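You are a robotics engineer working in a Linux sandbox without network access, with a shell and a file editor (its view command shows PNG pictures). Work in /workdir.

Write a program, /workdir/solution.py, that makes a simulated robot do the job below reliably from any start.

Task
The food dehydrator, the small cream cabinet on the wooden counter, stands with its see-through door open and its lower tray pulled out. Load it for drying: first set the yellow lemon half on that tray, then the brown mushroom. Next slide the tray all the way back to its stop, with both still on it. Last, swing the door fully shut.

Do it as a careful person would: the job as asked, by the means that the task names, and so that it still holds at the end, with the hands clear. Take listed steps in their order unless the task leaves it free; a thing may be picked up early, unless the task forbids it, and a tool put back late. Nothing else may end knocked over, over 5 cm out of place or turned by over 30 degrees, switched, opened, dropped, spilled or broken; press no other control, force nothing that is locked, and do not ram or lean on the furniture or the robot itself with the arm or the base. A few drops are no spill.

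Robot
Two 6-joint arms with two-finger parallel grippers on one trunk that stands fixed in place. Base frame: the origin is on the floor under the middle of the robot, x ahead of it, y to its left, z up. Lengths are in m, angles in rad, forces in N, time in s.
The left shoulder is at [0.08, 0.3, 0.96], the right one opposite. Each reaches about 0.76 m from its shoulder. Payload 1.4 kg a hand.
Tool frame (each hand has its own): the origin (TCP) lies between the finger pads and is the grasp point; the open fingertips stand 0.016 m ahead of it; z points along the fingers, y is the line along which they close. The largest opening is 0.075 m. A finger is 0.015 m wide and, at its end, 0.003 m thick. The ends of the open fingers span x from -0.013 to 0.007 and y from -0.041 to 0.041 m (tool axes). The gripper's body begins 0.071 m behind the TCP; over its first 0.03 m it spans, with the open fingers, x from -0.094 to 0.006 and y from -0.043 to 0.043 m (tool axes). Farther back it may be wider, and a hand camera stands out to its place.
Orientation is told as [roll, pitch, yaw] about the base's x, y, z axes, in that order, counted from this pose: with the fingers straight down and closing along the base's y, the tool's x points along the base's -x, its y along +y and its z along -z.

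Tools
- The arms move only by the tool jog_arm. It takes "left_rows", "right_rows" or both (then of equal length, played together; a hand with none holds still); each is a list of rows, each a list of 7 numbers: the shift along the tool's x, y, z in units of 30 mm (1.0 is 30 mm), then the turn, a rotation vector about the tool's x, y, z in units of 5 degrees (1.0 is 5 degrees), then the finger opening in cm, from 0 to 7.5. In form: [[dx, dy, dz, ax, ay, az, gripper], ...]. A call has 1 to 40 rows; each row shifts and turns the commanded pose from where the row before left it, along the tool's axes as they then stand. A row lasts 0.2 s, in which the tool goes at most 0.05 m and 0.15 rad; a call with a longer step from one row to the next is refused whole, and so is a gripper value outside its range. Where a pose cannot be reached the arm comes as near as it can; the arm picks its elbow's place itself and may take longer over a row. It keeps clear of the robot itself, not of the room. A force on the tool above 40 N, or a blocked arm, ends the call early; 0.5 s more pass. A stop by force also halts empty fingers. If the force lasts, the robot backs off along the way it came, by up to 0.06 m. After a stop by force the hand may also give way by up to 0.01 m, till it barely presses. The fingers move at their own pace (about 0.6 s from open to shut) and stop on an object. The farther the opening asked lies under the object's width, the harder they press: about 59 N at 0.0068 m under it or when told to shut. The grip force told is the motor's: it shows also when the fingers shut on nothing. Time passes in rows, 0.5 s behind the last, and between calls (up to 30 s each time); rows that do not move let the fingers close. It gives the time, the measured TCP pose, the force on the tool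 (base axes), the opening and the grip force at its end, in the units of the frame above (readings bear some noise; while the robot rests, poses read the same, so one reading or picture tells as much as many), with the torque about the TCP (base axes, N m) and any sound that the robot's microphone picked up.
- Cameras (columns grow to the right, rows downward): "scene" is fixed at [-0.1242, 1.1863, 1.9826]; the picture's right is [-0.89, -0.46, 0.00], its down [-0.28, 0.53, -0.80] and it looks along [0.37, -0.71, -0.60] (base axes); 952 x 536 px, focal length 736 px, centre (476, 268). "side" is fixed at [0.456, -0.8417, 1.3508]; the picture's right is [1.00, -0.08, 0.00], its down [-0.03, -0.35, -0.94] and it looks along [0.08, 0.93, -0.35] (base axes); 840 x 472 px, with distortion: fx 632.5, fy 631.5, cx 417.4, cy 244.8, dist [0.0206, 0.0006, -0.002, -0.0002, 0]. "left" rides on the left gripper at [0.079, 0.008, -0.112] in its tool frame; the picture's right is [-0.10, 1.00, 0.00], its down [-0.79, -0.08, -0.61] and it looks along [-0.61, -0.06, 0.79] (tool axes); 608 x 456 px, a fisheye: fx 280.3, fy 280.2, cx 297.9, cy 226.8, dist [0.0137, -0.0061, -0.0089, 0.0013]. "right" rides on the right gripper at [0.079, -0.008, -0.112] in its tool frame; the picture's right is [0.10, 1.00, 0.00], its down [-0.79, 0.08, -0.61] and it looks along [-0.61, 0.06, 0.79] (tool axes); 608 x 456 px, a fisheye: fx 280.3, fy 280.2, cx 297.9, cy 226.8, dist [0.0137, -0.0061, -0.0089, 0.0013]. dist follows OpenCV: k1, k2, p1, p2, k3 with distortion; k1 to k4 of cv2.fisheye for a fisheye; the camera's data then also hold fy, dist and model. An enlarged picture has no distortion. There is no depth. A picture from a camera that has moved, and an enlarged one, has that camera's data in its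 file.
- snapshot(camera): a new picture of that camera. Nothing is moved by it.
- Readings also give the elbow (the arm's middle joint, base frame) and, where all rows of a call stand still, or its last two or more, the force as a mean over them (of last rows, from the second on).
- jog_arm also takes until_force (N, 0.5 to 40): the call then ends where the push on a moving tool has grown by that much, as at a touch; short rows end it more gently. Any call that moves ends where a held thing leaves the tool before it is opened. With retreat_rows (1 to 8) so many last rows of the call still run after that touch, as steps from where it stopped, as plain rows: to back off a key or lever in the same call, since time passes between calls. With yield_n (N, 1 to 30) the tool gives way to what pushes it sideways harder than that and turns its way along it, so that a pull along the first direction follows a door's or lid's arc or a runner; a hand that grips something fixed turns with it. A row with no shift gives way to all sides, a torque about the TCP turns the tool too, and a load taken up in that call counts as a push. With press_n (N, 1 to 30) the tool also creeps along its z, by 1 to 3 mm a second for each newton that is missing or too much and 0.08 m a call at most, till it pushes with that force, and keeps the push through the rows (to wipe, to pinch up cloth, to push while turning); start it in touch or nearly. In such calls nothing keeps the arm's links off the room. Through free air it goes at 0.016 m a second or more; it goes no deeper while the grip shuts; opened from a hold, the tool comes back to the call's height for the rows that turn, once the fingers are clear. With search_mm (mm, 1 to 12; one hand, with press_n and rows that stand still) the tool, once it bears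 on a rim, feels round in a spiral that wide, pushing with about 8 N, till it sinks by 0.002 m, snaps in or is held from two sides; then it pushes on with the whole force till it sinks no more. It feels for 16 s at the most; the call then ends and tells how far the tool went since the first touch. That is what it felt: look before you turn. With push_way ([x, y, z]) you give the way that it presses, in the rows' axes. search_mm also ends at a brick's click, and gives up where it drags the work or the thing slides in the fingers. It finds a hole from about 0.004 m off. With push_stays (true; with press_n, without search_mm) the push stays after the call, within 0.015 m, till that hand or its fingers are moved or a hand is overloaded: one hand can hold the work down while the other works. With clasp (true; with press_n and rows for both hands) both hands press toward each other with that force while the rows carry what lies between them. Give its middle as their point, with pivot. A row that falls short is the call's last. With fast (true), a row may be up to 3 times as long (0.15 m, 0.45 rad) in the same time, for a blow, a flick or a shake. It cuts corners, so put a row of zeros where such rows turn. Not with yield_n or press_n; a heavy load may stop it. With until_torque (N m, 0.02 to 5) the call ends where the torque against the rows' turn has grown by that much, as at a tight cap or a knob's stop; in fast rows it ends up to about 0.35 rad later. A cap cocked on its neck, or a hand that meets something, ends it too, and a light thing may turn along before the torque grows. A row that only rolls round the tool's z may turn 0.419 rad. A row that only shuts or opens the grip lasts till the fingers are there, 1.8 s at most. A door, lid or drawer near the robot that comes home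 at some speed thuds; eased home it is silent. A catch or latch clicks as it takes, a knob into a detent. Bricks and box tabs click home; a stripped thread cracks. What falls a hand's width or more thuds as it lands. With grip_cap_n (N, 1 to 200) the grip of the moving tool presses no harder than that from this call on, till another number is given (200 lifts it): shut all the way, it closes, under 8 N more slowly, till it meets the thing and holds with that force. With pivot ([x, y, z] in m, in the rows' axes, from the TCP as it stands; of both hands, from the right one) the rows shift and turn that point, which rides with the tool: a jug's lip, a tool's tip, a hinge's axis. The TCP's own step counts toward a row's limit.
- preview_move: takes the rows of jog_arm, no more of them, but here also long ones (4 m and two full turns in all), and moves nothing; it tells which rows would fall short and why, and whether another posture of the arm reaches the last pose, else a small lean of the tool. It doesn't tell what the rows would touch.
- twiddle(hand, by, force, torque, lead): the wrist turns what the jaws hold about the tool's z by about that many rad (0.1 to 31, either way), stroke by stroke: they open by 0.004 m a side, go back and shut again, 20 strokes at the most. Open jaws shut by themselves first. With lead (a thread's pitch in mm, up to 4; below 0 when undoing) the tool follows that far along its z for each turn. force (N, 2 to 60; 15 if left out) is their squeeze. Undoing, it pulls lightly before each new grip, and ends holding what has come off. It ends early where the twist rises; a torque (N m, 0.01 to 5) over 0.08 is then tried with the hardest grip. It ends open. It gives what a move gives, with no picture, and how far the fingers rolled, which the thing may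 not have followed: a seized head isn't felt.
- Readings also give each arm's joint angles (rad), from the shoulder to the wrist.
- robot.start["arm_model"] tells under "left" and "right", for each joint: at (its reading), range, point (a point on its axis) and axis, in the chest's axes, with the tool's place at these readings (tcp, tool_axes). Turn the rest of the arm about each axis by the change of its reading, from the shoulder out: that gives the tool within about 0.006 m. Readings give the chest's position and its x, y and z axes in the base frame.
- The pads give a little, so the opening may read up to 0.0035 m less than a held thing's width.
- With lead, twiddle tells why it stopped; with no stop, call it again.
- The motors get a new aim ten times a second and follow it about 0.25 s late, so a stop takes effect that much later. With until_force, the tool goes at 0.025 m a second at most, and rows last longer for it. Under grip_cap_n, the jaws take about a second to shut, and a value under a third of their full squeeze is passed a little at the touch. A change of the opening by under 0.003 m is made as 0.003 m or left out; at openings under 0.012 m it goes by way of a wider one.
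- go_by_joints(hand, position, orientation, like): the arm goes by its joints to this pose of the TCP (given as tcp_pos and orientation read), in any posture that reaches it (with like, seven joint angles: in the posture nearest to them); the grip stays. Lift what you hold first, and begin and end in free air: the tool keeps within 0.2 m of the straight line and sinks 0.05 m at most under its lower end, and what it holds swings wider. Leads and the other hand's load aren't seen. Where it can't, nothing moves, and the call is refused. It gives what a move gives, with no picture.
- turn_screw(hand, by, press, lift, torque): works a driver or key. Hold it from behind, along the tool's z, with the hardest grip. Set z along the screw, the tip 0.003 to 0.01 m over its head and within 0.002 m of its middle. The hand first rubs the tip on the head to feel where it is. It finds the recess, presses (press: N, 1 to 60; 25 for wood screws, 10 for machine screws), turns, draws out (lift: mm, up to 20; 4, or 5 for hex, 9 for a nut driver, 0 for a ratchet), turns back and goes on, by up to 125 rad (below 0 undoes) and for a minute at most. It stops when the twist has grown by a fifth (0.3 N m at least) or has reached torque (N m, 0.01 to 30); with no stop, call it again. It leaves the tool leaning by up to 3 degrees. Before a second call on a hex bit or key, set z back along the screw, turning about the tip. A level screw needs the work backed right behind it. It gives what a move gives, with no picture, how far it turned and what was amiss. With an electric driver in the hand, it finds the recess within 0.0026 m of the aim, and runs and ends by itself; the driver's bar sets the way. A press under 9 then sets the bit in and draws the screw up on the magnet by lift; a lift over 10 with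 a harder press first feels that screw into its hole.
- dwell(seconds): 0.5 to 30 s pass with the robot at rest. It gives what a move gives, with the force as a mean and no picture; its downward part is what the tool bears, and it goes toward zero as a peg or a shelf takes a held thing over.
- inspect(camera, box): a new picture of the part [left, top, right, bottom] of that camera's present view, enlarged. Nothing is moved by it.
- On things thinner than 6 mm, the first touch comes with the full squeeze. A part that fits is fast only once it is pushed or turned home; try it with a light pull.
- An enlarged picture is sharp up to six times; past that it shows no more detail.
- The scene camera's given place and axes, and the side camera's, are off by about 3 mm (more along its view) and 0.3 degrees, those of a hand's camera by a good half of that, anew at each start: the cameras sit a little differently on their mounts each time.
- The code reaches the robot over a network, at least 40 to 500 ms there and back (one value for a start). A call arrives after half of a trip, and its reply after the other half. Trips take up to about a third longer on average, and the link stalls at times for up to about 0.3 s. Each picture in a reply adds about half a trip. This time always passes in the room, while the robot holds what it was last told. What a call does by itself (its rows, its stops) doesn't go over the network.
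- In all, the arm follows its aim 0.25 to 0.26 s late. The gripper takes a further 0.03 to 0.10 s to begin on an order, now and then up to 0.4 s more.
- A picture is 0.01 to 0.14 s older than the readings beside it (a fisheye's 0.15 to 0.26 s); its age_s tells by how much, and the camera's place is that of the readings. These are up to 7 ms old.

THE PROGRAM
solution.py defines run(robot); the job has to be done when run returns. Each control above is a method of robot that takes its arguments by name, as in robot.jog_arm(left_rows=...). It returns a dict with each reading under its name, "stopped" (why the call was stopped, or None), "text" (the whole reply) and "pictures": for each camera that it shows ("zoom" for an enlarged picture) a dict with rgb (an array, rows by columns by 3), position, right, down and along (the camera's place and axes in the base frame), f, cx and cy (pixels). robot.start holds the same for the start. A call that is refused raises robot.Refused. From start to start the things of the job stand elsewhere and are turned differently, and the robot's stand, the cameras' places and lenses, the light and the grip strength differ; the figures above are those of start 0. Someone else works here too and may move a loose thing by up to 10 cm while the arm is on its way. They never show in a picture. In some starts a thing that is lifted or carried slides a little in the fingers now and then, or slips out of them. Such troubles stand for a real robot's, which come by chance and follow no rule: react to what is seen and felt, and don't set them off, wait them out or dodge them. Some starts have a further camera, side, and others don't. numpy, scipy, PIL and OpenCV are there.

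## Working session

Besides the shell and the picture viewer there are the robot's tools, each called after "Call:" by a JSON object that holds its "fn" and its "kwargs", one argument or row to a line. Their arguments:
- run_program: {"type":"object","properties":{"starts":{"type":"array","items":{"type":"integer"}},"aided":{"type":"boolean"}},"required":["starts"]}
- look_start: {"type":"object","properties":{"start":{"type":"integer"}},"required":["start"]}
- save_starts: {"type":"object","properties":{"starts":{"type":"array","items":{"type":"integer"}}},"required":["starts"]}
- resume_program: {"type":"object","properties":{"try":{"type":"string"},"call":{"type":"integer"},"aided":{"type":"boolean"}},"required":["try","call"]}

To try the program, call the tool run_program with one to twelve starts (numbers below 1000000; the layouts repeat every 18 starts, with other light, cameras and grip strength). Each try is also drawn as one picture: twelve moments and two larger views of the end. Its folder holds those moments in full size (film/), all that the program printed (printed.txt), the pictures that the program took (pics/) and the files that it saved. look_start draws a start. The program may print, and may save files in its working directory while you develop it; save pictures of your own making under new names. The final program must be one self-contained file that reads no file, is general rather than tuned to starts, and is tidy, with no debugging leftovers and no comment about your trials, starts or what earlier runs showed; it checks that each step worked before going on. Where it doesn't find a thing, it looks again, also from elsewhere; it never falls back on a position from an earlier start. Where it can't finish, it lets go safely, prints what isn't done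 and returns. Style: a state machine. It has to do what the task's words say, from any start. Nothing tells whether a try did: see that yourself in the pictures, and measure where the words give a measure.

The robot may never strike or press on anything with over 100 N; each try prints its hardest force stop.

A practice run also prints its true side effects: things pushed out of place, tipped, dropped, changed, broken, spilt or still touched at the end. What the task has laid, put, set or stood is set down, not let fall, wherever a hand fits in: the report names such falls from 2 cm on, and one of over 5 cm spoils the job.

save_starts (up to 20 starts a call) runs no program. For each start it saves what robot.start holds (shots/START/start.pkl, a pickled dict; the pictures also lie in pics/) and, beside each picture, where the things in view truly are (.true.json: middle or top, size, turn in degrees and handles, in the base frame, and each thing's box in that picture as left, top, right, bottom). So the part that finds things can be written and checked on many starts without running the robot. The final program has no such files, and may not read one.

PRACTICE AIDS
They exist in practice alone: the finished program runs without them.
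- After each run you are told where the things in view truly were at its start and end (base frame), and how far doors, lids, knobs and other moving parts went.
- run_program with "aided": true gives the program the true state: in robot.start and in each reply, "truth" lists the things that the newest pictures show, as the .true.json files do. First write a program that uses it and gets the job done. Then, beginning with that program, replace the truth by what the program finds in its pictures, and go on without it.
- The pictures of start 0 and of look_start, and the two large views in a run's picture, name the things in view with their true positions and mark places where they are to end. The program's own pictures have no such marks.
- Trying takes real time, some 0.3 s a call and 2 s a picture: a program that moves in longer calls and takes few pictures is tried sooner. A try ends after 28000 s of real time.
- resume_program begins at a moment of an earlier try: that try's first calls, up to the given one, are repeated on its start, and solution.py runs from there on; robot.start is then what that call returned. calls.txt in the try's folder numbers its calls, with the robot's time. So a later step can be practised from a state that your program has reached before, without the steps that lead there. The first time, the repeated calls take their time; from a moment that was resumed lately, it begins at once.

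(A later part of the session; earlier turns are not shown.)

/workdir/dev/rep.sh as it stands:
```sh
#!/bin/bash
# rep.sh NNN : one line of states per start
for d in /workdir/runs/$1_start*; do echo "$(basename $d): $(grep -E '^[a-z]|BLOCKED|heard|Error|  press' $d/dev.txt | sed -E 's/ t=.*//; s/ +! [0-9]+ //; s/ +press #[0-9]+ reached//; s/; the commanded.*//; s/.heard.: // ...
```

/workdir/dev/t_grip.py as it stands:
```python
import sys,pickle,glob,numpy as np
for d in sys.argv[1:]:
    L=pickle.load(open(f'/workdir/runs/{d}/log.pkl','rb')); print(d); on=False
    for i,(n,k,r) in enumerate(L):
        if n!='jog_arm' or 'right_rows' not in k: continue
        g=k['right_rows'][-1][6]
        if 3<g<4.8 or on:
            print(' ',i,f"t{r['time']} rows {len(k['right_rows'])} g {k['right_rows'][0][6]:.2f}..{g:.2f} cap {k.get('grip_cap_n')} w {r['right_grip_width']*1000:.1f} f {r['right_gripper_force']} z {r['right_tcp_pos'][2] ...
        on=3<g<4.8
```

Call:
{"fn": "run_program", "kwargs": {
  "starts": [161,162,163,164,165,166,167,168,169]
}}

```text
start 161: the program ran to its end; ended at 235 s after 121 calls; force stops 0; side effects: none; picture: runs/044_start161/film.png
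truly, at the start (base frame, m): lemon half middle [0.64, -0.279, 0.915], turned -176.0 degrees; lower dehydrator tray mesh top [0.69, -0.02, 0.943], turned -90.0 degrees; mushroom middle [0.681, -0.519, 0.922], turned -163.0 degrees; lower dehydrator tray middle [0.687, -0.02, 0.943], slid to 0.16 (shut 0.0, open 0.17); dehydrator door middle [0.576, 0.161, 1.0], turned to 108.0 degrees (shut 0.0, open 110.0); tumble dryer start button middle [0.501, 0.365, 0.76], slid to -0.0 (shut 0.0, open 0.002); tumble dryer power button middle [0.501, 0.47, 0.76], slid to -0.0 (shut 0.0, open 0.002); empty ginger ale can middle [0.6, -0.553, 0.944], turned -90.0 degrees; tumble dryer program dial middle [0.493, 0.625, 0.776], turned to 0.0 degrees (shut 0.0, open 315.0); empty lemonade can middle [0.61, -0.638, 0.944], turned -90.0 degrees; dehydrator dial middle [0.709, -0.11, 1.13], turned to 0.0 degrees (shut 0.0, open 180.0)
truly, at the end (base frame, m): lower dehydrator tray middle [0.847, -0.02, 0.943], slid to 0.0 (shut 0.0, open 0.17); dehydrator door middle [0.714, -0.025, 1.0], turned to 0.0 degrees (shut 0.0, open 110.0); dehydrator dial middle [0.709, -0.11, 1.13], turned to 0.0 degrees (shut 0.0, open 180.0); tumble dryer start button middle [0.501, 0.365, 0.76], slid to -0.0 (shut 0.0, open 0.002); upper dehydrator tray middle [0.847, -0.02, 1.018], slid to 0.0 (shut 0.0, open 0.17); food dehydrator middle [0.85, -0.02, 1.03], turned -90.0 degrees; tumble dryer power button middle [0.501, 0.47, 0.76], slid to -0.0 (shut 0.0, open 0.002)
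truly, parts that move: lower dehydrator tray slides from 0 (shut) to 170 (open) mm: 160 at the start, -0 to 160 on the way, 0 at the end; dehydrator door turns from 0 (shut) to 110 (open) degrees: 108 at the start, 0 to 108 on the way, 0 at the end; tumble dryer start button slides from 0 (shut) to 2 (open) mm: -0 at the start, -0 to -0 on the way, -0 at the end; tumble dryer power button slides from 0 (shut) to 2 (open) mm: -0 at the start, -0 to -0 on the way, -0 at the end; tumble dryer program dial turns from 0 (shut) to 315 (open) degrees: 0 at the start, 0 to 0 on the way, 0 at the end; dehydrator dial turns from 0 (shut) to 180 (open) degrees: 0 at the start, 0 to 0 on the way, 0 at the end; upper dehydrator tray slides from 0 (shut) to 170 (open) mm: 0 at the start, 0 to 0 on the way, 0 at the end; clothes peg jaw turns from 0 (shut) to 14 (open) degrees: -0 at the start, -0 to -0 on the way, -0 at the end
the right arm: stopped in row 31 (right hand): the held thing left the tool; the commanded pose is now the measured one

start 162: the program ran to its end; ended at 218 s after 105 calls; force stops 0; side effects: none; picture: runs/044_start162/film.png
truly, at the start (base frame, m): lemon half middle [0.588, -0.134, 0.915], turned -30.0 degrees; lower dehydrator tray mesh top [0.69, 0.03, 0.943], turned -90.0 degrees; mushroom middle [0.684, -0.282, 0.922], turned -33.0 degrees; lower dehydrator tray middle [0.687, 0.03, 0.943], slid to 0.16 (shut 0.0, open 0.17); dehydrator door middle [0.576, 0.211, 1.0], turned to 108.0 degrees (shut 0.0, open 110.0); empty ginger ale can middle [0.6, -0.396, 0.944], turned -90.0 degrees; tumble dryer start button middle [0.501, 0.415, 0.76], slid to -0.0 (shut 0.0, open 0.002); empty lemonade can middle [0.61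, -0.481, 0.944], turned -90.0 degrees; rechargeable battery middle [0.68, -0.611, 0.907], turned -90.0 degrees; tumble dryer program dial middle [0.493, 0.675, 0.776], turned to 0.0 degrees (shut 0.0, open 315.0)
truly, at the end (base frame, m): lower dehydrator tray middle [0.847, 0.03, 0.943], slid to 0.0 (shut 0.0, open 0.17); dehydrator door middle [0.714, 0.025, 1.0], turned to 0.0 degrees (shut 0.0, open 110.0); dehydrator dial middle [0.709, -0.06, 1.13], turned to 0.0 degrees (shut 0.0, open 180.0); empty ginger ale can middle [0.6, -0.396, 0.944], turned -90.0 degrees; tumble dryer start button middle [0.501, 0.415, 0.76], slid to -0.0 (shut 0.0, open 0.002); upper dehydrator tray middle [0.847, 0.03, 1.018], slid to 0.0 (shut 0.0, open 0.17); tumble dryer power button middle [0.501, 0.52, 0.76], slid to -0.0 (shut 0.0, open 0.002); food dehydrator middle [0.85, 0.03, 1.03], turned -90.0 degrees; empty lemonade can middle [0.61, -0.481, 0.944], turned -90.0 degrees
truly, parts that move: lower dehydrator tray slides from 0 (shut) to 170 (open) mm: 160 at the start, -0 to 160 on the way, 0 at the end; dehydrator door turns from 0 (shut) to 110 (open) degrees: 108 at the start, 0 to 108 on the way, 0 at the end; tumble dryer start button slides from 0 (shut) to 2 (open) mm: -0 at the start, -0 to -0 on the way, -0 at the end; tumble dryer program dial turns from 0 (shut) to 315 (open) degrees: 0 at the start, 0 to 0 on the way, 0 at the end; dehydrator dial turns from 0 (shut) to 180 (open) degrees: 0 at the start, 0 to 0 on the way, 0 at the end; tumble dryer power button slides from 0 (shut) to 2 (open) mm: -0 at the start, -0 to -0 on the way, -0 at the end; upper dehydrator tray slides from 0 (shut) to 170 (open) mm: 0 at the start, 0 to 0 on the way, 0 at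 the end; clothes peg jaw turns from 0 (shut) to 14 (open) degrees: -0 at the start, -0 to -0 on the way, -0 at the end

start 163: the program ran to its end; ended at 295 s after 141 calls; force stops 0; side effects: none; picture: runs/044_start163/film.png
truly, at the start (base frame, m): lemon half middle [0.698, -0.176, 0.915], turned 33.0 degrees; lower dehydrator tray mesh top [0.74, -0.02, 0.943], turned -90.0 degrees; mushroom middle [0.59, -0.198, 0.922], turned 121.0 degrees; lower dehydrator tray middle [0.737, -0.02, 0.943], slid to 0.16 (shut 0.0, open 0.17); dehydrator door middle [0.626, 0.161, 1.0], turned to 108.0 degrees (shut 0.0, open 110.0); tumble dryer start button middle [0.551, 0.365, 0.76], slid to -0.0 (shut 0.0, open 0.002); tumble dryer power button middle [0.551, 0.47, 0.76], slid to -0.0 (shut 0.0, open 0.002); empty ginger ale can middle [0.65, -0.343, 0.944], turned -90.0 degrees; empty lemonade can middle [0.66, -0.428, 0.944], turned -90.0 degrees; tumble dryer program dial middle [0.543, 0.625, 0.776], turned to 0.0 degrees (shut 0.0, open 315.0); rechargeable battery middle [0.73, -0.558, 0.907], turned -90.0 degrees
truly, at the end (base frame, m): lower dehydrator tray middle [0.897, -0.02, 0.943], slid to 0.0 (shut 0.0, open 0.17); dehydrator door middle [0.765, -0.025, 1.0], turned to 0.0 degrees (shut 0.0, open 110.0); empty ginger ale can middle [0.65, -0.343, 0.944], turned -90.0 degrees; dehydrator dial middle [0.759, -0.11, 1.13], turned to 0.0 degrees (shut 0.0, open 180.0); empty lemonade can middle [0.66, -0.428, 0.944], turned -90.0 degrees; tumble dryer start button middle [0.551, 0.365, 0.76], slid to -0.0 (shut 0.0, open 0.002); upper dehydrator tray middle [0.897, -0.02, 1.018], slid to 0.0 (shut 0.0, open 0.17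); tumble dryer power button middle [0.551, 0.47, 0.76], slid to -0.0 (shut 0.0, open 0.002); food dehydrator middle [0.9, -0.02, 1.03], turned -90.0 degrees
truly, parts that move: lower dehydrator tray slides from 0 (shut) to 170 (open) mm: 160 at the start, -0 to 160 on the way, 0 at the end; dehydrator door turns from 0 (shut) to 110 (open) degrees: 108 at the start, 0 to 108 on the way, 0 at the end; tumble dryer start button slides from 0 (shut) to 2 (open) mm: -0 at the start, -0 to -0 on the way, -0 at the end; tumble dryer power button slides from 0 (shut) to 2 (open) mm: -0 at the start, -0 to -0 on the way, -0 at the end; tumble dryer program dial turns from 0 (shut) to 315 (open) degrees: 0 at the start, 0 to 0 on the way, 0 at the end; dehydrator dial turns from 0 (shut) to 180 (open) degrees: 0 at the start, 0 to 0 on the way, 0 at the end; upper dehydrator tray slides from 0 (shut) to 170 (open) mm: 0 at the start, 0 to 0 on the way, 0 at the end; clothes peg jaw turns from 0 (shut) to 14 (open) degrees: -0 at the start, -0 to -0 on the way, -0 at the end
the right arm: stopped in row 6 (right hand): the held thing left the tool; the commanded pose is now the measured one

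start 164: the program ran to its end; ended at 248 s after 107 calls; force stops 0; side effects: none; picture: runs/044_start164/film.png
truly, at the start (base frame, m): lemon half middle [0.646, -0.318, 0.915], turned 23.0 degrees; lower dehydrator tray mesh top [0.69, 0.03, 0.943], turned -90.0 degrees; mushroom middle [0.523, -0.403, 0.922], turned 171.0 degrees; lower dehydrator tray middle [0.687, 0.03, 0.943], slid to 0.16 (shut 0.0, open 0.17); dehydrator door middle [0.576, 0.211, 1.0], turned to 108.0 degrees (shut 0.0, open 110.0); tumble dryer start button middle [0.501, 0.415, 0.76], slid to -0.0 (shut 0.0, open 0.002); empty ginger ale can middle [0.6, -0.475, 0.944], turned -90.0 degrees; tumble dryer power button middle [0.501, 0.52, 0.76], slid to -0.0 (shut 0.0, open 0.002); empty lemonade can middle [0.61, -0.56, 0.944], turned -90.0 degrees; tumble dryer program dial middle [0.493, 0.675, 0.776], turned to 0.0 degrees (shut 0.0, open 315.0)
truly, at the end (base frame, m): lower dehydrator tray middle [0.847, 0.03, 0.943], slid to 0.0 (shut 0.0, open 0.17); dehydrator door middle [0.715, 0.025, 1.0], turned to 0.0 degrees (shut 0.0, open 110.0); dehydrator dial middle [0.709, -0.06, 1.13], turned to 0.0 degrees (shut 0.0, open 180.0); tumble dryer start button middle [0.501, 0.415, 0.76], slid to -0.0 (shut 0.0, open 0.002); upper dehydrator tray middle [0.847, 0.03, 1.018], slid to 0.0 (shut 0.0, open 0.17); empty ginger ale can middle [0.6, -0.475, 0.944], turned -90.0 degrees; tumble dryer power button middle [0.501, 0.52, 0.76], slid to -0.0 (shut 0.0, open 0.002); food dehydrator middle [0.85, 0.03, 1.03], turned -90.0 degrees
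truly, parts that move: lower dehydrator tray slides from 0 (shut) to 170 (open) mm: 160 at the start, -0 to 160 on the way, 0 at the end; dehydrator door turns from 0 (shut) to 110 (open) degrees: 108 at the start, -0 to 108 on the way, 0 at the end; tumble dryer start button slides from 0 (shut) to 2 (open) mm: -0 at the start, -0 to -0 on the way, -0 at the end; tumble dryer power button slides from 0 (shut) to 2 (open) mm: -0 at the start, -0 to -0 on the way, -0 at the end; tumble dryer program dial turns from 0 (shut) to 315 (open) degrees: 0 at the start, 0 to 0 on the way, 0 at the end; dehydrator dial turns from 0 (shut) to 180 (open) degrees: 0 at the start, 0 to 0 on the way, 0 at the end; charger switch turns from -7 (shut) to 7 (open) degrees: -7 at the start, -7 to -7 on the way, -7 at the end; left charger contact slides from 0 (shut) to 7 (open) mm: -0 at the start, -0 to -0 on the way, -0 at the end

start 165: the program ran to its end; ended at 234 s after 113 calls; force stops 0; side effects: none; picture: runs/044_start165/film.png
truly, at the start (base frame, m): lemon half middle [0.551, -0.16, 0.915], turned -25.0 degrees; lower dehydrator tray mesh top [0.69, -0.02, 0.943], turned -90.0 degrees; mushroom middle [0.526, -0.287, 0.922], turned 159.0 degrees; lower dehydrator tray middle [0.687, -0.02, 0.943], slid to 0.16 (shut 0.0, open 0.17); dehydrator door middle [0.576, 0.161, 1.0], turned to 108.0 degrees (shut 0.0, open 110.0); tumble dryer start button middle [0.501, 0.365, 0.76], slid to -0.0 (shut 0.0, open 0.002); empty ginger ale can middle [0.6, -0.347, 0.944], turned -90.0 degrees; tumble dryer power button middle [0.501, 0.47, 0.76], slid to -0.0 (shut 0.0, open 0.002); empty lemonade can middle [0.61, -0.432, 0.944], turned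 -90.0 degrees; tumble dryer program dial middle [0.493, 0.625, 0.776], turned to 0.0 degrees (shut 0.0, open 315.0); rechargeable battery middle [0.68, -0.562, 0.907], turned -90.0 degrees; rechargeable battery middle [0.692, -0.602, 0.907], turned -81.0 degrees; dehydrator dial middle [0.709, -0.11, 1.13], turned to 0.0 degrees (shut 0.0, open 180.0); rechargeable battery middle [0.68, -0.642, 0.907], turned -72.0 degrees
truly, at the end (base frame, m): mushroom middle [0.767, 0.018, 0.966], turned 176.0 degrees; lower dehydrator tray middle [0.847, -0.02, 0.943], slid to 0.0 (shut 0.0, open 0.17); dehydrator door middle [0.714, -0.025, 1.0], turned to 0.0 degrees (shut 0.0, open 110.0); dehydrator dial middle [0.709, -0.11, 1.13], turned to 0.0 degrees (shut 0.0, open 180.0); empty ginger ale can middle [0.6, -0.347, 0.944], turned -90.0 degrees; empty lemonade can middle [0.61, -0.432, 0.944], turned -90.0 degrees; tumble dryer start button middle [0.501, 0.365, 0.76], slid to -0.0 (shut 0.0, open 0.002); upper dehydrator tray middle [0.847, -0.02, 1.018], slid to 0.0 (shut 0.0, open 0.17); food dehydrator middle [0.85, -0.02, 1.03], turned -90.0 degrees; tumble dryer power button middle [0.501, 0.47, 0.76], slid to -0.0 (shut 0.0, open 0.002)
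truly, parts that move: lower dehydrator tray slides from 0 (shut) to 170 (open) mm: 160 at the start, -0 to 160 on the way, 0 at the end; dehydrator door turns from 0 (shut) to 110 (open) degrees: 108 at the start, 0 to 108 on the way, 0 at the end; tumble dryer start button slides from 0 (shut) to 2 (open) mm: -0 at the start, -0 to -0 on the way, -0 at the end; tumble dryer power button slides from 0 (shut) to 2 (open) mm: -0 at the start, -0 to -0 on the way, -0 at the end; tumble dryer program dial turns from 0 (shut) to 315 (open) degrees: 0 at the start, 0 to 0 on the way, 0 at the end; dehydrator dial turns from 0 (shut) to 180 (open) degrees: 0 at the start, 0 to 0 on the way, 0 at the end; upper dehydrator tray slides from 0 (shut) to 170 (open) mm: 0 at the start, 0 to 0 on the way, 0 at the end; clothes peg jaw turns from 0 (shut) to 14 (open) degrees: -0 at the start, -0 to -0 on the way, -0 at the end

start 166: the program ran to its end; ended at 235 s after 125 calls; force stops 0; side effects: none; picture: runs/044_start166/film.png
truly, at the start (base frame, m): lemon half middle [0.58, -0.27, 0.915], turned -115.0 degrees; lower dehydrator tray mesh top [0.69, 0.03, 0.943], turned -90.0 degrees; mushroom middle [0.684, -0.286, 0.922], turned -48.0 degrees; lower dehydrator tray middle [0.687, 0.03, 0.943], slid to 0.16 (shut 0.0, open 0.17); dehydrator door middle [0.576, 0.211, 1.0], turned to 108.0 degrees (shut 0.0, open 110.0); tumble dryer start button middle [0.501, 0.415, 0.76], slid to -0.0 (shut 0.0, open 0.002); empty ginger ale can middle [0.6, -0.47, 0.944], turned -90.0 degrees; tumble dryer power button middle [0.501, 0.52, 0.76], slid to -0.0 (shut 0.0, open 0.002); empty lemonade can middle [0.61, -0.555, 0.944], turned -90.0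 degrees; tumble dryer program dial middle [0.493, 0.675, 0.776], turned to 0.0 degrees (shut 0.0, open 315.0)
truly, at the end (base frame, m): lower dehydrator tray middle [0.847, 0.03, 0.943], slid to 0.0 (shut 0.0, open 0.17); dehydrator door middle [0.715, 0.025, 1.0], turned to 0.0 degrees (shut 0.0, open 110.0); dehydrator dial middle [0.709, -0.06, 1.13], turned to 0.0 degrees (shut 0.0, open 180.0); tumble dryer start button middle [0.501, 0.415, 0.76], slid to -0.0 (shut 0.0, open 0.002); empty ginger ale can middle [0.6, -0.47, 0.944], turned -90.0 degrees; upper dehydrator tray middle [0.847, 0.03, 1.018], slid to 0.0 (shut 0.0, open 0.17); tumble dryer power button middle [0.501, 0.52, 0.76], slid to -0.0 (shut 0.0, open 0.002); food dehydrator middle [0.85, 0.03, 1.03], turned -90.0 degrees
truly, parts that move: lower dehydrator tray slides from 0 (shut) to 170 (open) mm: 160 at the start, -0 to 160 on the way, 0 at the end; dehydrator door turns from 0 (shut) to 110 (open) degrees: 108 at the start, -0 to 108 on the way, 0 at the end; tumble dryer start button slides from 0 (shut) to 2 (open) mm: -0 at the start, -0 to -0 on the way, -0 at the end; tumble dryer power button slides from 0 (shut) to 2 (open) mm: -0 at the start, -0 to -0 on the way, -0 at the end; tumble dryer program dial turns from 0 (shut) to 315 (open) degrees: 0 at the start, 0 to 0 on the way, 0 at the end; dehydrator dial turns from 0 (shut) to 180 (open) degrees: 0 at the start, 0 to 0 on the way, 0 at the end; upper dehydrator tray slides from 0 (shut) to 170 (open) mm: 0 at the start, 0 to 0 on the way, 0 at the end; clothes peg jaw turns from 0 (shut) to 14 (open) degrees: -0 at the start, -0 to -0 on the way, -0 at the end

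start 167: the program ran to its end; ended at 215 s after 113 calls; force stops 0; side effects: none; picture: runs/044_start167/film.png
truly, at the start (base frame, m): lemon half middle [0.616, -0.079, 0.915], turned 55.0 degrees; lower dehydrator tray mesh top [0.69, 0.13, 0.943], turned -90.0 degrees; mushroom middle [0.568, -0.248, 0.922], turned 50.0 degrees; lower dehydrator tray middle [0.687, 0.13, 0.943], slid to 0.16 (shut 0.0, open 0.17); dehydrator door middle [0.576, 0.311, 1.0], turned to 108.0 degrees (shut 0.0, open 110.0); empty ginger ale can middle [0.6, -0.335, 0.944], turned -90.0 degrees; empty lemonade can middle [0.61, -0.42, 0.944], turned -90.0 degrees; tumble dryer start button middle [0.501, 0.515, 0.76], slid to -0.0 (shut 0.0, open 0.002); rechargeable battery middle [0.68, -0.55, 0.907], turned -90.0 degrees; tumble dryer power button middle [0.501, 0.62, 0.76], slid to -0.0 (shut 0.0, open 0.002); rechargeable battery middle [0.692, -0.59, 0.907], turned -81.0 degrees; rechargeable battery middle [0.68, -0.63, 0.907], turned -72.0 degrees
truly, at the end (base frame, m): lower dehydrator tray middle [0.847, 0.13, 0.943], slid to 0.0 (shut 0.0, open 0.17); dehydrator door middle [0.714, 0.125, 1.0], turned to 0.0 degrees (shut 0.0, open 110.0); dehydrator dial middle [0.709, 0.04, 1.13], turned to 0.0 degrees (shut 0.0, open 180.0); tumble dryer start button middle [0.501, 0.515, 0.76], slid to -0.0 (shut 0.0, open 0.002); empty ginger ale can middle [0.6, -0.335, 0.944], turned -90.0 degrees; upper dehydrator tray middle [0.847, 0.13, 1.018], slid to 0.0 (shut 0.0, open 0.17); tumble dryer power button middle [0.501, 0.62, 0.76], slid to -0.0 (shut 0.0, open 0.002); food dehydrator middle [0.85, 0.13, 1.03], turned -90.0 degrees
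truly, parts that move: lower dehydrator tray slides from 0 (shut) to 170 (open) mm: 160 at the start, -0 to 160 on the way, 0 at the end; dehydrator door turns from 0 (shut) to 110 (open) degrees: 108 at the start, 0 to 108 on the way, 0 at the end; tumble dryer start button slides from 0 (shut) to 2 (open) mm: -0 at the start, -0 to -0 on the way, -0 at the end; tumble dryer power button slides from 0 (shut) to 2 (open) mm: -0 at the start, -0 to -0 on the way, -0 at the end; dehydrator dial turns from 0 (shut) to 180 (open) degrees: 0 at the start, 0 to 0 on the way, 0 at the end; upper dehydrator tray slides from 0 (shut) to 170 (open) mm: 0 at the start, 0 to 0 on the way, 0 at the end; charger switch turns from -7 (shut) to 7 (open) degrees: -7 at the start, -7 to -7 on the way, -7 at the end; left charger contact slides from 0 (shut) to 7 (open) mm: -0 at the start, -0 to -0 on the way, -0 at the end

start 168: the program ran to its end; ended at 280 s after 154 calls; force stops 0; side effects: none; picture: runs/044_start168/film.png
truly, at the start (base frame, m): lemon half middle [0.535, -0.222, 0.915], turned 136.0 degrees; lower dehydrator tray mesh top [0.64, 0.03, 0.943], turned -90.0 degrees; mushroom middle [0.597, -0.33, 0.922], turned 122.0 degrees; lower dehydrator tray middle [0.637, 0.03, 0.943], slid to 0.16 (shut 0.0, open 0.17); dehydrator door middle [0.526, 0.211, 1.0], turned to 108.0 degrees (shut 0.0, open 110.0); tumble dryer start button middle [0.451, 0.415, 0.76], slid to -0.0 (shut 0.0, open 0.002); empty ginger ale can middle [0.55, -0.477, 0.944], turned -90.0 degrees; tumble dryer power button middle [0.451, 0.52, 0.76], slid to -0.0 (shut 0.0, open 0.002); empty lemonade can middle [0.56, -0.562, 0.944], turned -90.0 degrees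; tumble dryer program dial middle [0.443, 0.675, 0.776], turned to 0.0 degrees (shut 0.0, open 315.0); upper dehydrator tray middle [0.797, 0.03, 1.018], slid to 0.0 (shut 0.0, open 0.17); dehydrator dial middle [0.659, -0.06, 1.13], turned to 0.0 degrees (shut 0.0, open 180.0); face cloth middle [0.752, 0.673, 0.857], its own corners [[0.653, 0.571, 0.856], [0.847, 0.573, 0.858], [0.847, 0.767, 0.857], [0.653, 0.767, 0.857]], 100% lying open
truly, at the end (base frame, m): lower dehydrator tray middle [0.797, 0.03, 0.943], slid to 0.0 (shut 0.0, open 0.17); dehydrator door middle [0.664, 0.025, 1.0], turned to 0.0 degrees (shut 0.0, open 110.0); dehydrator dial middle [0.659, -0.06, 1.13], turned to 0.0 degrees (shut 0.0, open 180.0); tumble dryer start button middle [0.451, 0.415, 0.76], slid to -0.0 (shut 0.0, open 0.002); upper dehydrator tray middle [0.797, 0.03, 1.018], slid to 0.0 (shut 0.0, open 0.17); empty ginger ale can middle [0.55, -0.477, 0.944], turned -90.0 degrees; tumble dryer power button middle [0.451, 0.52, 0.76], slid to -0.0 (shut 0.0, open 0.002); food dehydrator middle [0.8, 0.03, 1.03], turned -90.0 degrees
truly, parts that move: lower dehydrator tray slides from 0 (shut) to 170 (open) mm: 160 at the start, -0 to 160 on the way, 0 at the end; dehydrator door turns from 0 (shut) to 110 (open) degrees: 108 at the start, 0 to 108 on the way, 0 at the end; tumble dryer start button slides from 0 (shut) to 2 (open) mm: -0 at the start, -0 to -0 on the way, -0 at the end; tumble dryer power button slides from 0 (shut) to 2 (open) mm: -0 at the start, -0 to -0 on the way, -0 at the end; tumble dryer program dial turns from 0 (shut) to 315 (open) degrees: 0 at the start, 0 to 0 on the way, 0 at the end; upper dehydrator tray slides from 0 (shut) to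 170 (open) mm: 0 at the start, 0 to 0 on the way, 0 at the end; dehydrator dial turns from 0 (shut) to 180 (open) degrees: 0 at the start, 0 to 0 on the way, 0 at the end; clothes peg jaw turns from 0 (shut) to 14 (open) degrees: -0 at the start, -0 to -0 on the way, -0 at the end
the right arm: stopped in row 4 (right hand): the held thing left the tool; the commanded pose is now the measured one

start 169: the program ran to its end; ended at 251 s after 131 calls; force stops 0; side effects: none; picture: runs/044_start169/film.png
truly, at the start (base frame, m): lemon half middle [0.628, -0.33, 0.915], turned 144.0 degrees; lower dehydrator tray mesh top [0.69, -0.07, 0.943], turned -90.0 degrees; mushroom middle [0.531, -0.491, 0.922], turned 59.0 degrees; lower dehydrator tray middle [0.687, -0.07, 0.943], slid to 0.16 (shut 0.0, open 0.17); dehydrator door middle [0.576, 0.111, 1.0], turned to 108.0 degrees (shut 0.0, open 110.0); tumble dryer start button middle [0.501, 0.315, 0.76], slid to -0.0 (shut 0.0, open 0.002); tumble dryer power button middle [0.501, 0.42, 0.76], slid to -0.0 (shut 0.0, open 0.002); tumble dryer program dial middle [0.493, 0.575, 0.776], turned to 0.0 degrees (shut 0.0, open 315.0); empty ginger ale can middle [0.6, -0.6, 0.944], turned -90.0 degrees; dehydrator dial middle [0.709, -0.16, 1.13], turned to 0.0 degrees (shut 0.0, open 180.0); empty lemonade can middle [0.61, -0.685, 0.944], turned -90.0 degrees
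truly, at the end (base frame, m): lower dehydrator tray middle [0.847, -0.07, 0.943], slid to 0.0 (shut 0.0, open 0.17); dehydrator door middle [0.715, -0.075, 1.0], turned to 0.0 degrees (shut 0.0, open 110.0); dehydrator dial middle [0.709, -0.16, 1.13], turned to 0.0 degrees (shut 0.0, open 180.0); empty ginger ale can middle [0.6, -0.6, 0.944], turned -90.0 degrees; tumble dryer start button middle [0.501, 0.315, 0.76], slid to -0.0 (shut 0.0, open 0.002); empty lemonade can middle [0.61, -0.685, 0.944], turned -90.0 degrees; tumble dryer power button middle [0.501, 0.42, 0.76], slid to -0.0 (shut 0.0, open 0.002)
truly, parts that move: lower dehydrator tray slides from 0 (shut) to 170 (open) mm: 160 at the start, -0 to 160 on the way, 0 at the end; dehydrator door turns from 0 (shut) to 110 (open) degrees: 108 at the start, 0 to 108 on the way, 0 at the end; tumble dryer start button slides from 0 (shut) to 2 (open) mm: -0 at the start, -0 to -0 on the way, -0 at the end; tumble dryer power button slides from 0 (shut) to 2 (open) mm: -0 at the start, -0 to -0 on the way, -0 at the end; tumble dryer program dial turns from 0 (shut) to 315 (open) degrees: 0 at the start, 0 to 0 on the way, 0 at the end; dehydrator dial turns from 0 (shut) to 180 (open) degrees: 0 at the start, 0 to 0 on the way, 0 at the end; upper dehydrator tray slides from 0 (shut) to 170 (open) mm: 0 at the start, 0 to 0 on the way, 0 at the end; clothes peg jaw turns from 0 (shut) to 14 (open) degrees: -0 at the start, -0 to -0 on the way, -0 at the end
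```

```bash
cd /workdir/dev; ./rep.sh 044 | cut -c1-420; cat fin.py; python3 fin.py 044; grep -h -A1 "^take" ../runs/044_*/dev.txt >/dev/null; for d in ../runs/044_*; do echo $(basename $d) $(grep -E "open_to #[0-9]+ (4[0-9]|5[01])\." $d/dev.txt | sed -E 's/ +open_to #[0-9]+ //; s/ w /:/; s/ f /\//' | tr '\n' ' '); done
```

```text
044_start161: locate PICK survey approach close_in take carry    BLOCKED the right arm: stopped in row 31 (right hand): the held thing left the tool recover carry set_down survey push_tray  -3.7 locate survey swing_door check_door swing_door {'click'}  6.3 check_door end 233.4 
044_start162: locate PICK PICK survey push_tray  -1.5 locate survey swing_door {'click'}  6.4 check_door end 216.1 
044_start163: locate survey approach close_in take carry    BLOCKED the right arm: stopped in row 6 (right hand): the held thing left the tool recover PICK PICK survey push_tray {'thud'}  1.0 locate survey swing_door check_door swing_door {'click'}  8.8 check_door end 292.6 
044_start164: locate PICK PICK survey push_tray  -1.6 locate survey swing_door {'click'}  6.0 check_door end 245.2 
044_start165: locate PICK PICK survey push_tray  -5.7 locate survey swing_door check_door swing_door {'click'}  -4.0 check_door end 232.3 
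044_start166: locate survey approach close_in PICK PICK survey push_tray  0.3 locate survey swing_door {'click'}  8.5 check_door end 233.2 
044_start167: locate PICK PICK survey push_tray {'thud'}  2.1 locate survey swing_door {'click'}  3.3 check_door end 213.4 
044_start168: locate PICK PICK    BLOCKED the right arm: stopped in row 4 (right hand): the held thing left the tool recover carry set_down survey push_tray {'thud'}  -5.4 locate survey look_again locate survey look_again locate survey look_again locate survey push_tray  -4.5 locate survey swing_door {'click'}  6.1 check_door end 278.5 
044_start169: locate PICK PICK survey push_tray {'thud'}  -5.8 locate survey look_again locate survey look_again locate survey swing_door check_door swing_door {'click'}  2.4 check_door end 249.6 
import sys,glob,pickle,numpy as np
for d in sorted(glob.glob(f'/workdir/runs/{sys.argv[1]}_start*')):
    L=pickle.load(open(d+'/log.pkl','rb')); T={}; tl=[]
    for i,(n,k,r) in enumerate(L):
        for t in r.get('truth') or []:
            T[t['name']]=t
            if t['name']=='mushroom' and (not tl or abs(tl[-1][1]-t.get('tilt',0))>12): tl.append((i,t.get('tilt',0)))
    o=np.array(T['dehydrator door']['pivot'])-[-0.007,0.138,0]
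    print(d.split('/')[-1],[(((np.array(T[n]['centre'])-o)*1000).round().tolist(),T[n].get('tilt')) for n in('lemon half','mushroom')],tl)
044_start161 50.2:53.0/8.2 47.2:47.5/2.1
044_start162 50.3:54.1/5.2 47.1:47.3/1.8
044_start163 50.3:54.7/4.4 50.2:53.8/4.6 47.0:47.0/1.9
044_start164 50.2:53.7/6.5 47.2:47.6/3.0
044_start165 50.2:54.2/4.1 47.1:45.8/4.8
044_start166 50.1:53.0/9.5 46.7:47.2/3.2
044_start167 50.3:54.0/5.2 47.1:47.3/2.3
044_start168 50.3:55.2/5.6 47.3:47.4/3.1
044_start169 50.2:52.9/9.2 47.3:47.5/3.3Traceback (most recent call last):
  File "/workdir/dev/fin.py", line 8, in <module>
    o=np.array(T['dehydrator door']['pivot'])-[-0.007,0.138,0]
               ~^^^^^^^^^^^^^^^^^^^
KeyError: 'dehydrator door'
```

```bash
cd /workdir/runs && for s in 161 168 163; do echo == $s; n=$(grep -n BLOCKED 044_start$s/dev.txt | head -1 | cut -d: -f1); sed -n "$((n-14)),$((n+32))p" 044_start$s/dev.txt | cut -c1-200; done; cd ../dev; python3 t_grip.py 044_start165 | head -20
```

```text
== 161
    spot_food #45 mushroom [ -38.1 -499.3   24.2] tilt 0 [-0.8  1.3  0.2] 
    follow #46 r at [ -53.2 -478.6   37.4] [-56.8  57.9] miss [-3.8  3.2 -4.4] F [ 9.8 -2.9  1.9] w 64.0 f 0.1
    follow #47 r at [ -44.5 -485.7   37.3] [-57.  58.] miss [0.7 2.7 3.3] F [-9.6  2.7 -1.6] w 64.0 f 0.1
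    follow #48 r at [ -44.5 -490.5   34. ] [-57.   57.9] miss [-1.2  0.9  3.5] F [0.9 0.2 1.3] w 64.0 f 0.1
    follow #49 r at [ -42.7 -491.3   30.1] [-57.1  57.9] miss [-1.   2.4  2.4] F [-8.   1.8 -1. ] w 64.0 f 0.0
    spot_food #50 mushroom [ -38.3 -499.2   23.6] tilt 0 [-0.2  0.1 -0.6] 
take t=86.2 mt None
    open_to #52 52.0 w 52.0 f 0.1
    open_to #53 47.2 w 47.5 f 2.1
    follow #54 r at [ -57.4 -470.8   57.6] [-57.2  57.8] miss [-2.   0.9 -3.8] F [ 7.4 -2.2  0.6] w 47.5 f 2.1
carry t=92.4 mt None
    sight_cabinet #55 share 0.00 shift [0. 0. 0.] turn [0. 0. 0.]
    spot_food #55 mushroom None  
    ! 56 {'stopped': 'stopped in row 31 (right hand): the held thing left the tool; the commanded pose is now the measured one', 'stopped in row 31 (right hand)': 'the held thing left the tool; the co
   BLOCKED the right arm: stopped in row 31 (right hand): the held thing left the tool; the commanded pose is now the measured one
recover t=102.4 mt None
    follow #57 r at [-172.2 -184.1   82.9] [10.3 56.7] miss [-0.5 -0.3 -4.2] F [ 0.2 -0.8 -3. ] w 47.3 f 1.3
carry t=103.8 mt None
    sight_cabinet #58 share 0.79 shift [ 0.3 -1.5 -3.1] turn [-0.4  0.2 -0.5]
    spot_food #58 mushroom None  
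    follow #59 r at [-90.7  42.8  99.8] [29.5 57.9] miss [-1.6  0.1  0.1] F [-7.6 -3.9 -3.4] w 47.3 f 1.1
set_down t=113.9 mt None spot [-81.   46.7  43. ] [29.5 57.9] merit 24 held [-5.7 -0.5  7.1]
    sight_cabinet #60 share 0.78 shift [-0.9 -1.7 -1.7] turn [ 0.5  0.4 -0.6]
    follow #61 r at [-89.6  42.9  86. ] [29.5 57.3] miss [-0.4  0.2 -1.7] F [-2.3 -1.1  0.5] w 47.3 f 1.5
    follow #62 r at [-87.9  42.   76.9] [29.6 57.4] miss [ 1.2 -0.7 -2.8] F [3.  1.6 2.5] w 47.3 f 1.4
    follow #63 r at [-87.5  44.6  74. ] [29.6 58.5] miss [1.6 1.9 1.3] F [6.7 3.5 1.9] w 47.5 f 2.4
    open_to #64 64.0 w 64.4 f 0.1
    follow #65 r at [-88.5  43.6 103.3] [29.5 58.7] miss [0.7 0.9 3.6] F [-6.4 -4.9 -1.9] w 64.4 f 0.1
survey t=121.2 mt None
    follow #66 r at [-301.8 -259.3  170.5] [10.  42.6] miss [-1.8  0.6  0.5] F [3.  0.8 1.7] w 64.4 f 0.0
    sight_cabinet #67 share 0.94 shift [-0.8  2.9  2.2] turn [-0.  -0.4  1.1]
    find_tray #69 162 true None
    find_cans #69 [[-123.0, -528.0], [-105.0, -618.0], [-81.0, -678.0]]
    find_food #69 lemon half [-80.4 -65.9  58.9] tilt 0 score 1.01 
    find_food #69 mushroom [-75.9  50.   66.6] tilt 0 score 0.83 
push_tray t=126.7 mt None
    open_to #70 5.0 w 5.5 f 0.0
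    follow #71 r at [-195.3  -53.7   44.5] [-14.9  81.8] miss [ 0.5 -0.7 -2.7] F [-2.  -2.4  0.9] w 5.5 f 0.1
    sight_cabinet #72 share 0.68 shift [ 0.2 -1.3 -3.1] turn [ 0.1  0.4 -0.2]
    follow #73 r at [-177.8  -51.    48.6] [-14.8  81.9] miss [0.1 2.  1.4] F [-3.  -2.1  2. ] w 5.5 f 0.0
    follow #74 r at [-166.6  -52.8   47.2] [-14.8  82. ] miss [ 0.3  0.2 -0.1] F [-3.4 -1.6  2. ] w 5.5 f 0.0
    follow #75 r at [-143.3  -54.    46.9] [-15.5  82.2] miss [-2.4 -1.  -0.3] F [-7.5 -2.6  1. ] w 5.3 f 0.0
    follow #76 r at [-81.5 -54.5  46.6] [-15.7  82.2] miss [-0.6 -1.5 -0.7] F [-7.2 -2.8  1.7] w 5.5 f 0.1
    follow #77 r at [ -3.1 -55.3  46.5] [-15.8  82. ] miss [-1.2 -2.3 -0.7] F [-8.6 -3.2  1.3] w 5.3 f 0.0
    follow #78 r at [ -0.8 -55.1  46.7] [-15.8  82. ] miss [-0.9 -2.1 -0.6] F [-8.1 -2.8  1.5] w 5.3 f 0.0
    follow #79 r at [  0.9 -55.3  46.7] [-15.8  82. ] miss [-0.5 -2.3 -0.5] F [-9.1 -3.3  2.3] w 5.3 f 0.0
    follow #80 r at [  1.6 -55.4  46.4] [-15.9  82. ] miss [-1.  -2.4 -0.8] F [-14.1  -5.5   1.9] w 5.3 f 0.1
== 168
    open_to #43 52.0 w 52.1 f 0.1
    open_to #44 47.3 w 47.4 f 3.1
    follow #45 r at [-102.  -361.5   57.2] [-3.2 51.1] miss [-0.9 -0.1 -1.1] F [5.1 0.6 0. ] w 47.7 f 3.4
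carry t=85.1 mt None
    sight_cabinet #46 share 0.85 shift [ 0.  -0.4 -0.6] turn [-0.1 -0.1 -0.1]
    spot_food #46 mushroom [ -93.4 -363.1   55. ] tilt 1 [ 6.3 -1.   0.1] 
    follow #47 r at [-72.8 -51.5  96.1] [27.4 50.9] miss [-2.9 -1.4  1.1] F [-5.9 -3.4 -2. ] w 47.7 f 3.4
set_down t=95.7 mt None spot [-62.  -46.7  43. ] [27.5 50.6] merit 24 held [-9.9 -0.5  3. ]
    sight_cabinet #48 share 0.72 shift [ 3.2 -2.3 -5.3] turn [-0.4  0.3 -0.5]
    spot_food #48 mushroom [-55.7 -47.2  95.4] tilt 0 [6.  3.2 6.4] 
    follow #49 r at [-74.8 -52.3  71.8] [27.5 50.2] miss [ 1.1  1.  -4.8] F [ 1.5  0.5 -0.3] w 47.4 f 2.4
    follow #50 r at [-75.  -54.3  68.3] [27.4 50.9] miss [ 0.9 -1.  -0.3] F [5.3 3.3 0.6] w 47.4 f 3.4
    follow #51 r at [-73.5 -51.3  67.7] [27.8 51.6] miss [2.4 2.  6.1] F [1.3 0.3 3.2] w 47.7 f 2.8
    ! 52 {'stopped': 'stopped in row 4 (right hand): the held thing left the tool; the commanded pose is now the measured one', 'stopped in row 4 (right hand)': 'the held thing left the tool; the comm
   BLOCKED the right arm: stopped in row 4 (right hand): the held thing left the tool; the commanded pose is now the measured one
recover t=101.8 mt None
    follow #53 r at [-72.2 -52.5  78. ] [27.5 51.8] miss [0.1 0.4 0.1] F [-2.6 -2.3 -2.1] w 47.4 f 2.3
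carry t=103.2 mt None
    sight_cabinet #54 share 0.69 shift [-1.1  1.7 -1.2] turn [0.3 0.4 0.2]
    spot_food #54 mushroom None  
    follow #55 r at [-76.1 -53.1  88.8] [27.5 50.7] miss [-0.2  0.2  0.2] F [2.8 2.3 0.2] w 47.4 f 3.2
set_down t=108.8 mt None spot [-62.  -46.7  43. ] [27.5 50.6] merit 24 held [-19.2  -0.5   4.2]
    sight_cabinet #56 share 0.66 shift [ 0.8  0.2 -0.8] turn [-0.  -0.1 -0.5]
    spot_food #56 mushroom None  
    follow #57 r at [-77.  -54.6  71.9] [27.6 50.1] miss [-1.  -1.3 -4.7] F [0.  0.1 0.2] w 47.4 f 2.7
    follow #58 r at [-75.  -51.3  69.5] [27.6 50.8] miss [0.9 2.  0.9] F [ 0.3 -0.4  2.9] w 47.4 f 3.1
    follow #59 r at [-75.5 -53.6  64.4] [28.  50.6] miss [ 0.4 -0.3  2.8] F [3.6 3.5 2.1] w 47.4 f 2.7
    open_to #60 64.0 w 64.5 f 0.0
    follow #61 r at [-75.7 -53.5  86.1] [27.6 50.2] miss [ 0.2 -0.2 -2.5] F [ 0.1 -0.2 -1.2] w 64.5 f 0.1
survey t=117.2 mt None
    follow #62 r at [-300.  -260.7  169.5] [10.1 41.9] miss [-0.  -0.7 -0.5] F [ 0.8  1.5 -1.5] w 64.5 f 0.1
    sight_cabinet #63 share 0.91 shift [-0.4  0.5  3.9] turn [ 0.2 -0.6  0.4]
    find_tray #65 160 true None
    find_cans #65 [[-123.0, -504.0], [-111.0, -588.0], [-111.0, -648.0], [-201.0, -564.0]]
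    find_food #65 lemon half [-77.8  48.9  59.3] tilt 0 score 0.92 
    find_food #65 mushroom [-76.5 -52.6  66.9] tilt 0 score 0.77 
push_tray t=122.1 mt None
    open_to #66 5.0 w 5.3 f 0.0
    follow #67 r at [-193.   -53.7   45.7] [-14.9  81.6] miss [ 0.9 -0.7 -1.5] F [-2.8 -2.   2.3] w 5.3 f 0.1
    sight_cabinet #68 share 0.72 shift [-4.9 -1.3 -2.2] turn [ 0.1 -0.  -0.3]
    follow #69 r at [-176.1  -52.4   50.6] [-14.6  82.2] miss [-0.3  0.6  3.3] F [-3.1 -1.   1.5] w 5.3 f 0.0
    follow #70 r at [-165.1  -53.    45.4] [-14.7  82. ] miss [-0.3  0.  -1.9] F [-2.5 -1.2  1.2] w 5.3 f 0.1
    follow #71 r at [-142.   -53.7   44.7] [-15.   82.2] miss [-3.1 -0.7 -2.5] F [-4.8 -2.7  1.1] w 5.3 f 0.1
    follow #72 r at [-82.4 -53.6  44.7] [-15.3  82.1] miss [-3.5 -0.6 -2.5] F [-6.1 -2.3  1.8] w 5.3 f 0.1
    follow #73 r at [ -6.4 -53.7  45. ] [-15.4  82. ] miss [-4.5 -0.7 -2.2] F [-5.7 -3.1  0.9] w 5.3 f 0.0
    follow #74 r at [ -4.6 -53.9  44.9] [-15.3  82. ] miss [-4.7 -0.9 -2.3] F [-5.7 -3.2  0.9] w 5.3 f 0.0
    follow #75 r at [ -3.4 -53.7  45.1] [-15.5  82. ] miss [-4.7 -0.7 -2.1] F [-7.8 -4.5  2.1] w 5.3 f 0.1
== 163
    follow #15 r at [ -79.5 -165.6   21.8] [41.1 53.5] miss [-0.3 -1.1  6.3] F [-7.6 -0.6 -1.1] w 71.0 f 0.1
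    spot_food #16 lemon half [ -70.2 -154.8   15.1] tilt 0 [ 3.7  4.9 -2.1] 
    follow #17 r at [ -89.4 -170.    24.7] [41.  52.9] miss [-3.1 -1.3 -2.9] F [ 6.3  1.5 -0.4] w 71.0 f 0.1
    follow #18 r at [ -80.9 -164.9   24.8] [41.2 52.9] miss [-0.5 -1.2  5. ] F [-9.1 -1.  -0.9] w 71.0 f 0.1
    follow #19 r at [ -79.3 -163.6   21.7] [41.  53.2] miss [-1.6 -2.2  5.4] F [-1.1 -0.8  0.8] w 71.0 f 0.1
    follow #20 r at [ -78.6 -162.4   16.3] [41.1 53. ] miss [-3.  -2.9  2.8] F [-3.  -1.1  0.7] w 71.0 f 0.0
    spot_food #21 lemon half [ -69.8 -155.    14.8] tilt 0 [ 0.4 -0.2 -0.3] 
take t=36.4 mt None
    open_to #23 58.8 w 58.1 f 0.1
    open_to #24 50.3 w 54.7 f 4.4
    follow #25 r at [-101.  -180.4   42.1] [41.  52.3] miss [-4.8 -2.7 -5.5] F [8.1 0.3 1.2] w 54.7 f 3.7
carry t=44.0 mt None
    sight_cabinet #26 share 0.79 shift [ 1.2  2.1 -1.8] turn [ 0.4 -0.1  0.1]
    ! 27 {'stopped': 'stopped in row 6 (right hand): the held thing left the tool; the commanded pose is now the measured one', 'stopped in row 6 (right hand)': 'the held thing left the tool; the comm
   BLOCKED the right arm: stopped in row 6 (right hand): the held thing left the tool; the commanded pose is now the measured one
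recover t=50.5 mt None
    follow #28 r at [-120.8 -166.7   95. ] [32.3 55.5] miss [-0.4 -0.1 -1. ] F [-1.1 -0.5 -2.5] w 50.9 f 0.2
    open_to #29 70.8 w 71.0 f 0.0
survey t=53.4 mt None
    follow #30 r at [-300.1 -259.6  171.3] [10.6 42.3] miss [-0.1  0.4  1.3] F [ 3.5 -0.7  2.2] w 71.0 f 0.1
    sight_cabinet #31 share 0.90 shift [-2.   0.1  1.9] turn [-0.  -0.1  0.3]
    find_tray #33 160 true None
    find_cans #33 [[-117.0, -324.0], [-111.0, -408.0], [-117.0, -642.0], [-69.0, -690.0], [-15.0, -744.0]]
    find_food #33 lemon half [-105.5 -180.6   16.1] tilt 0 score 0.72 
    find_food #33 mushroom [-178.8 -178.3   23.1] tilt 0 score 0.82 
approach t=57.7 mt None
    open_to #34 70.8 w 71.0 f 0.1
    follow #35 r at [-112.8 -183.2   68.9] [ 9.  44.9] miss [-1.1 -1.5 -1.3] F [-9.9 -2.2 -2.5] w 71.0 f 0.0
close_in t=71.9 mt None grasp [ 9.4 45. ] app [-0. -0. 55.] merit 13
    sight_cabinet #36 share 0.71 shift [-0.9 -5.8 -1. ] turn [-0.1  0.4 -0. ]
    spot_food #36 lemon half [-108.3 -183.1   17.7] tilt 0 [-2.9 -2.6  1.6] 
    follow #37 r at [-113.4 -183.5   69.9] [ 9.4 44.9] miss [ 1.2  0.6 -2. ] F [5.5 0.1 0.8] w 71.0 f 0.1
    follow #38 r at [-114.9 -185.7   39.6] [ 9.2 44.7] miss [-0.3 -1.6 -2. ] F [8.9 1.4 1.8] w 71.0 f 0.0
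    follow #39 r at [-114.7 -183.2   26.6] [ 9.5 45. ] miss [-0.   0.9 -1.3] F [ 1.1 -0.3  2. ] w 71.0 f 0.0
    follow #40 r at [-113.8 -185.1   18.2] [ 9.2 45.2] miss [ 0.8 -1.   1.3] F [4.2 0.8 2.4] w 71.0 f 0.1
take t=79.4 mt None
    open_to #43 58.8 w 59.0 f 0.1
    open_to #44 50.2 w 53.8 f 4.6
    follow #45 r at [-117.2 -183.5   51. ] [ 9.2 44. ] miss [-3.4  1.7 -8.2] F [-2.6 -0.7 -2.1] w 53.8 f 4.5
carry t=86.7 mt None
    sight_cabinet #46 share 0.58 shift [ 0.2 -0.8 -0.9] turn [-0.1  0.  -0.4]
    follow #47 r at [-85.3   5.6  87.6] [24.3 62.1] miss [-1.7 -0.4 -4.6] F [-8.7 -5.  -2.6] w 53.8 f 4.1
set_down t=96.2 mt None spot [-79.    9.3  43. ] [24.8 63.2] merit 16 held [-3.6  1.1  4.4]
    sight_cabinet #48 share 0.79 shift [ 0.7  1.2 -1.1] turn [0.3 0.4 0.2]
    follow #49 r at [-84.1   4.9  70.4] [24.8 62.2] miss [-0.5 -1.1 -9.7] F [ 8.7  4.6 -0.1] w 53.8 f 4.2
    follow #50 r at [-83.9   8.   64.9] [25.1 62.6] miss [-0.3  2.  -7.3] F [1.9 0.7 0.8] w 53.8 f 4.3
    follow #51 r at [-82.6   5.   63.5] [24.7 63.1] miss [ 1.  -1.  -1.6] F [-0.3 -0.2 -1.6] w 53.8 f 4.3
044_start165
  51 t93.0 rows 2 g 4.71..4.71 cap None w 45.8 f 4.8 z 0.9204 F [-3.1, -0.3, 0.1]  
  52 t95.7 rows 10 g 4.71..4.71 cap None w 45.8 f 5.1 z 0.9493 F [3.3, 1.3, -0.2]  
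  54 t107.6 rows 37 g 4.71..4.71 cap None w 45.8 f 4.5 z 0.9892 F [-14.2, -8.7, -4.0]  
  56 t110.0 rows 5 g 4.71..4.71 cap None w 45.8 f 4.5 z 0.9741 F [7.1, 4.4, 0.7]  
  57 t111.2 rows 3 g 4.71..4.71 cap None w 45.8 f 4.8 z 0.9666 F [4.9, 3.2, 1.4]  
  58 t112.5 rows 3 g 4.71..4.71 cap None w 45.8 f 4.8 z 0.967 F [9.4, 6.8, 2.8]  
  59 t113.8 rows 3 g 4.71..4.71 cap None w 45.8 f 4.7 z 0.9664 F [1.8, 1.3, 0.5]  
  60 t115.1 rows 2 g 6.40..6.40 cap None w 63.8 f 0.0 z 0.9665 F [2.4, 1.7, 0.5]  
```

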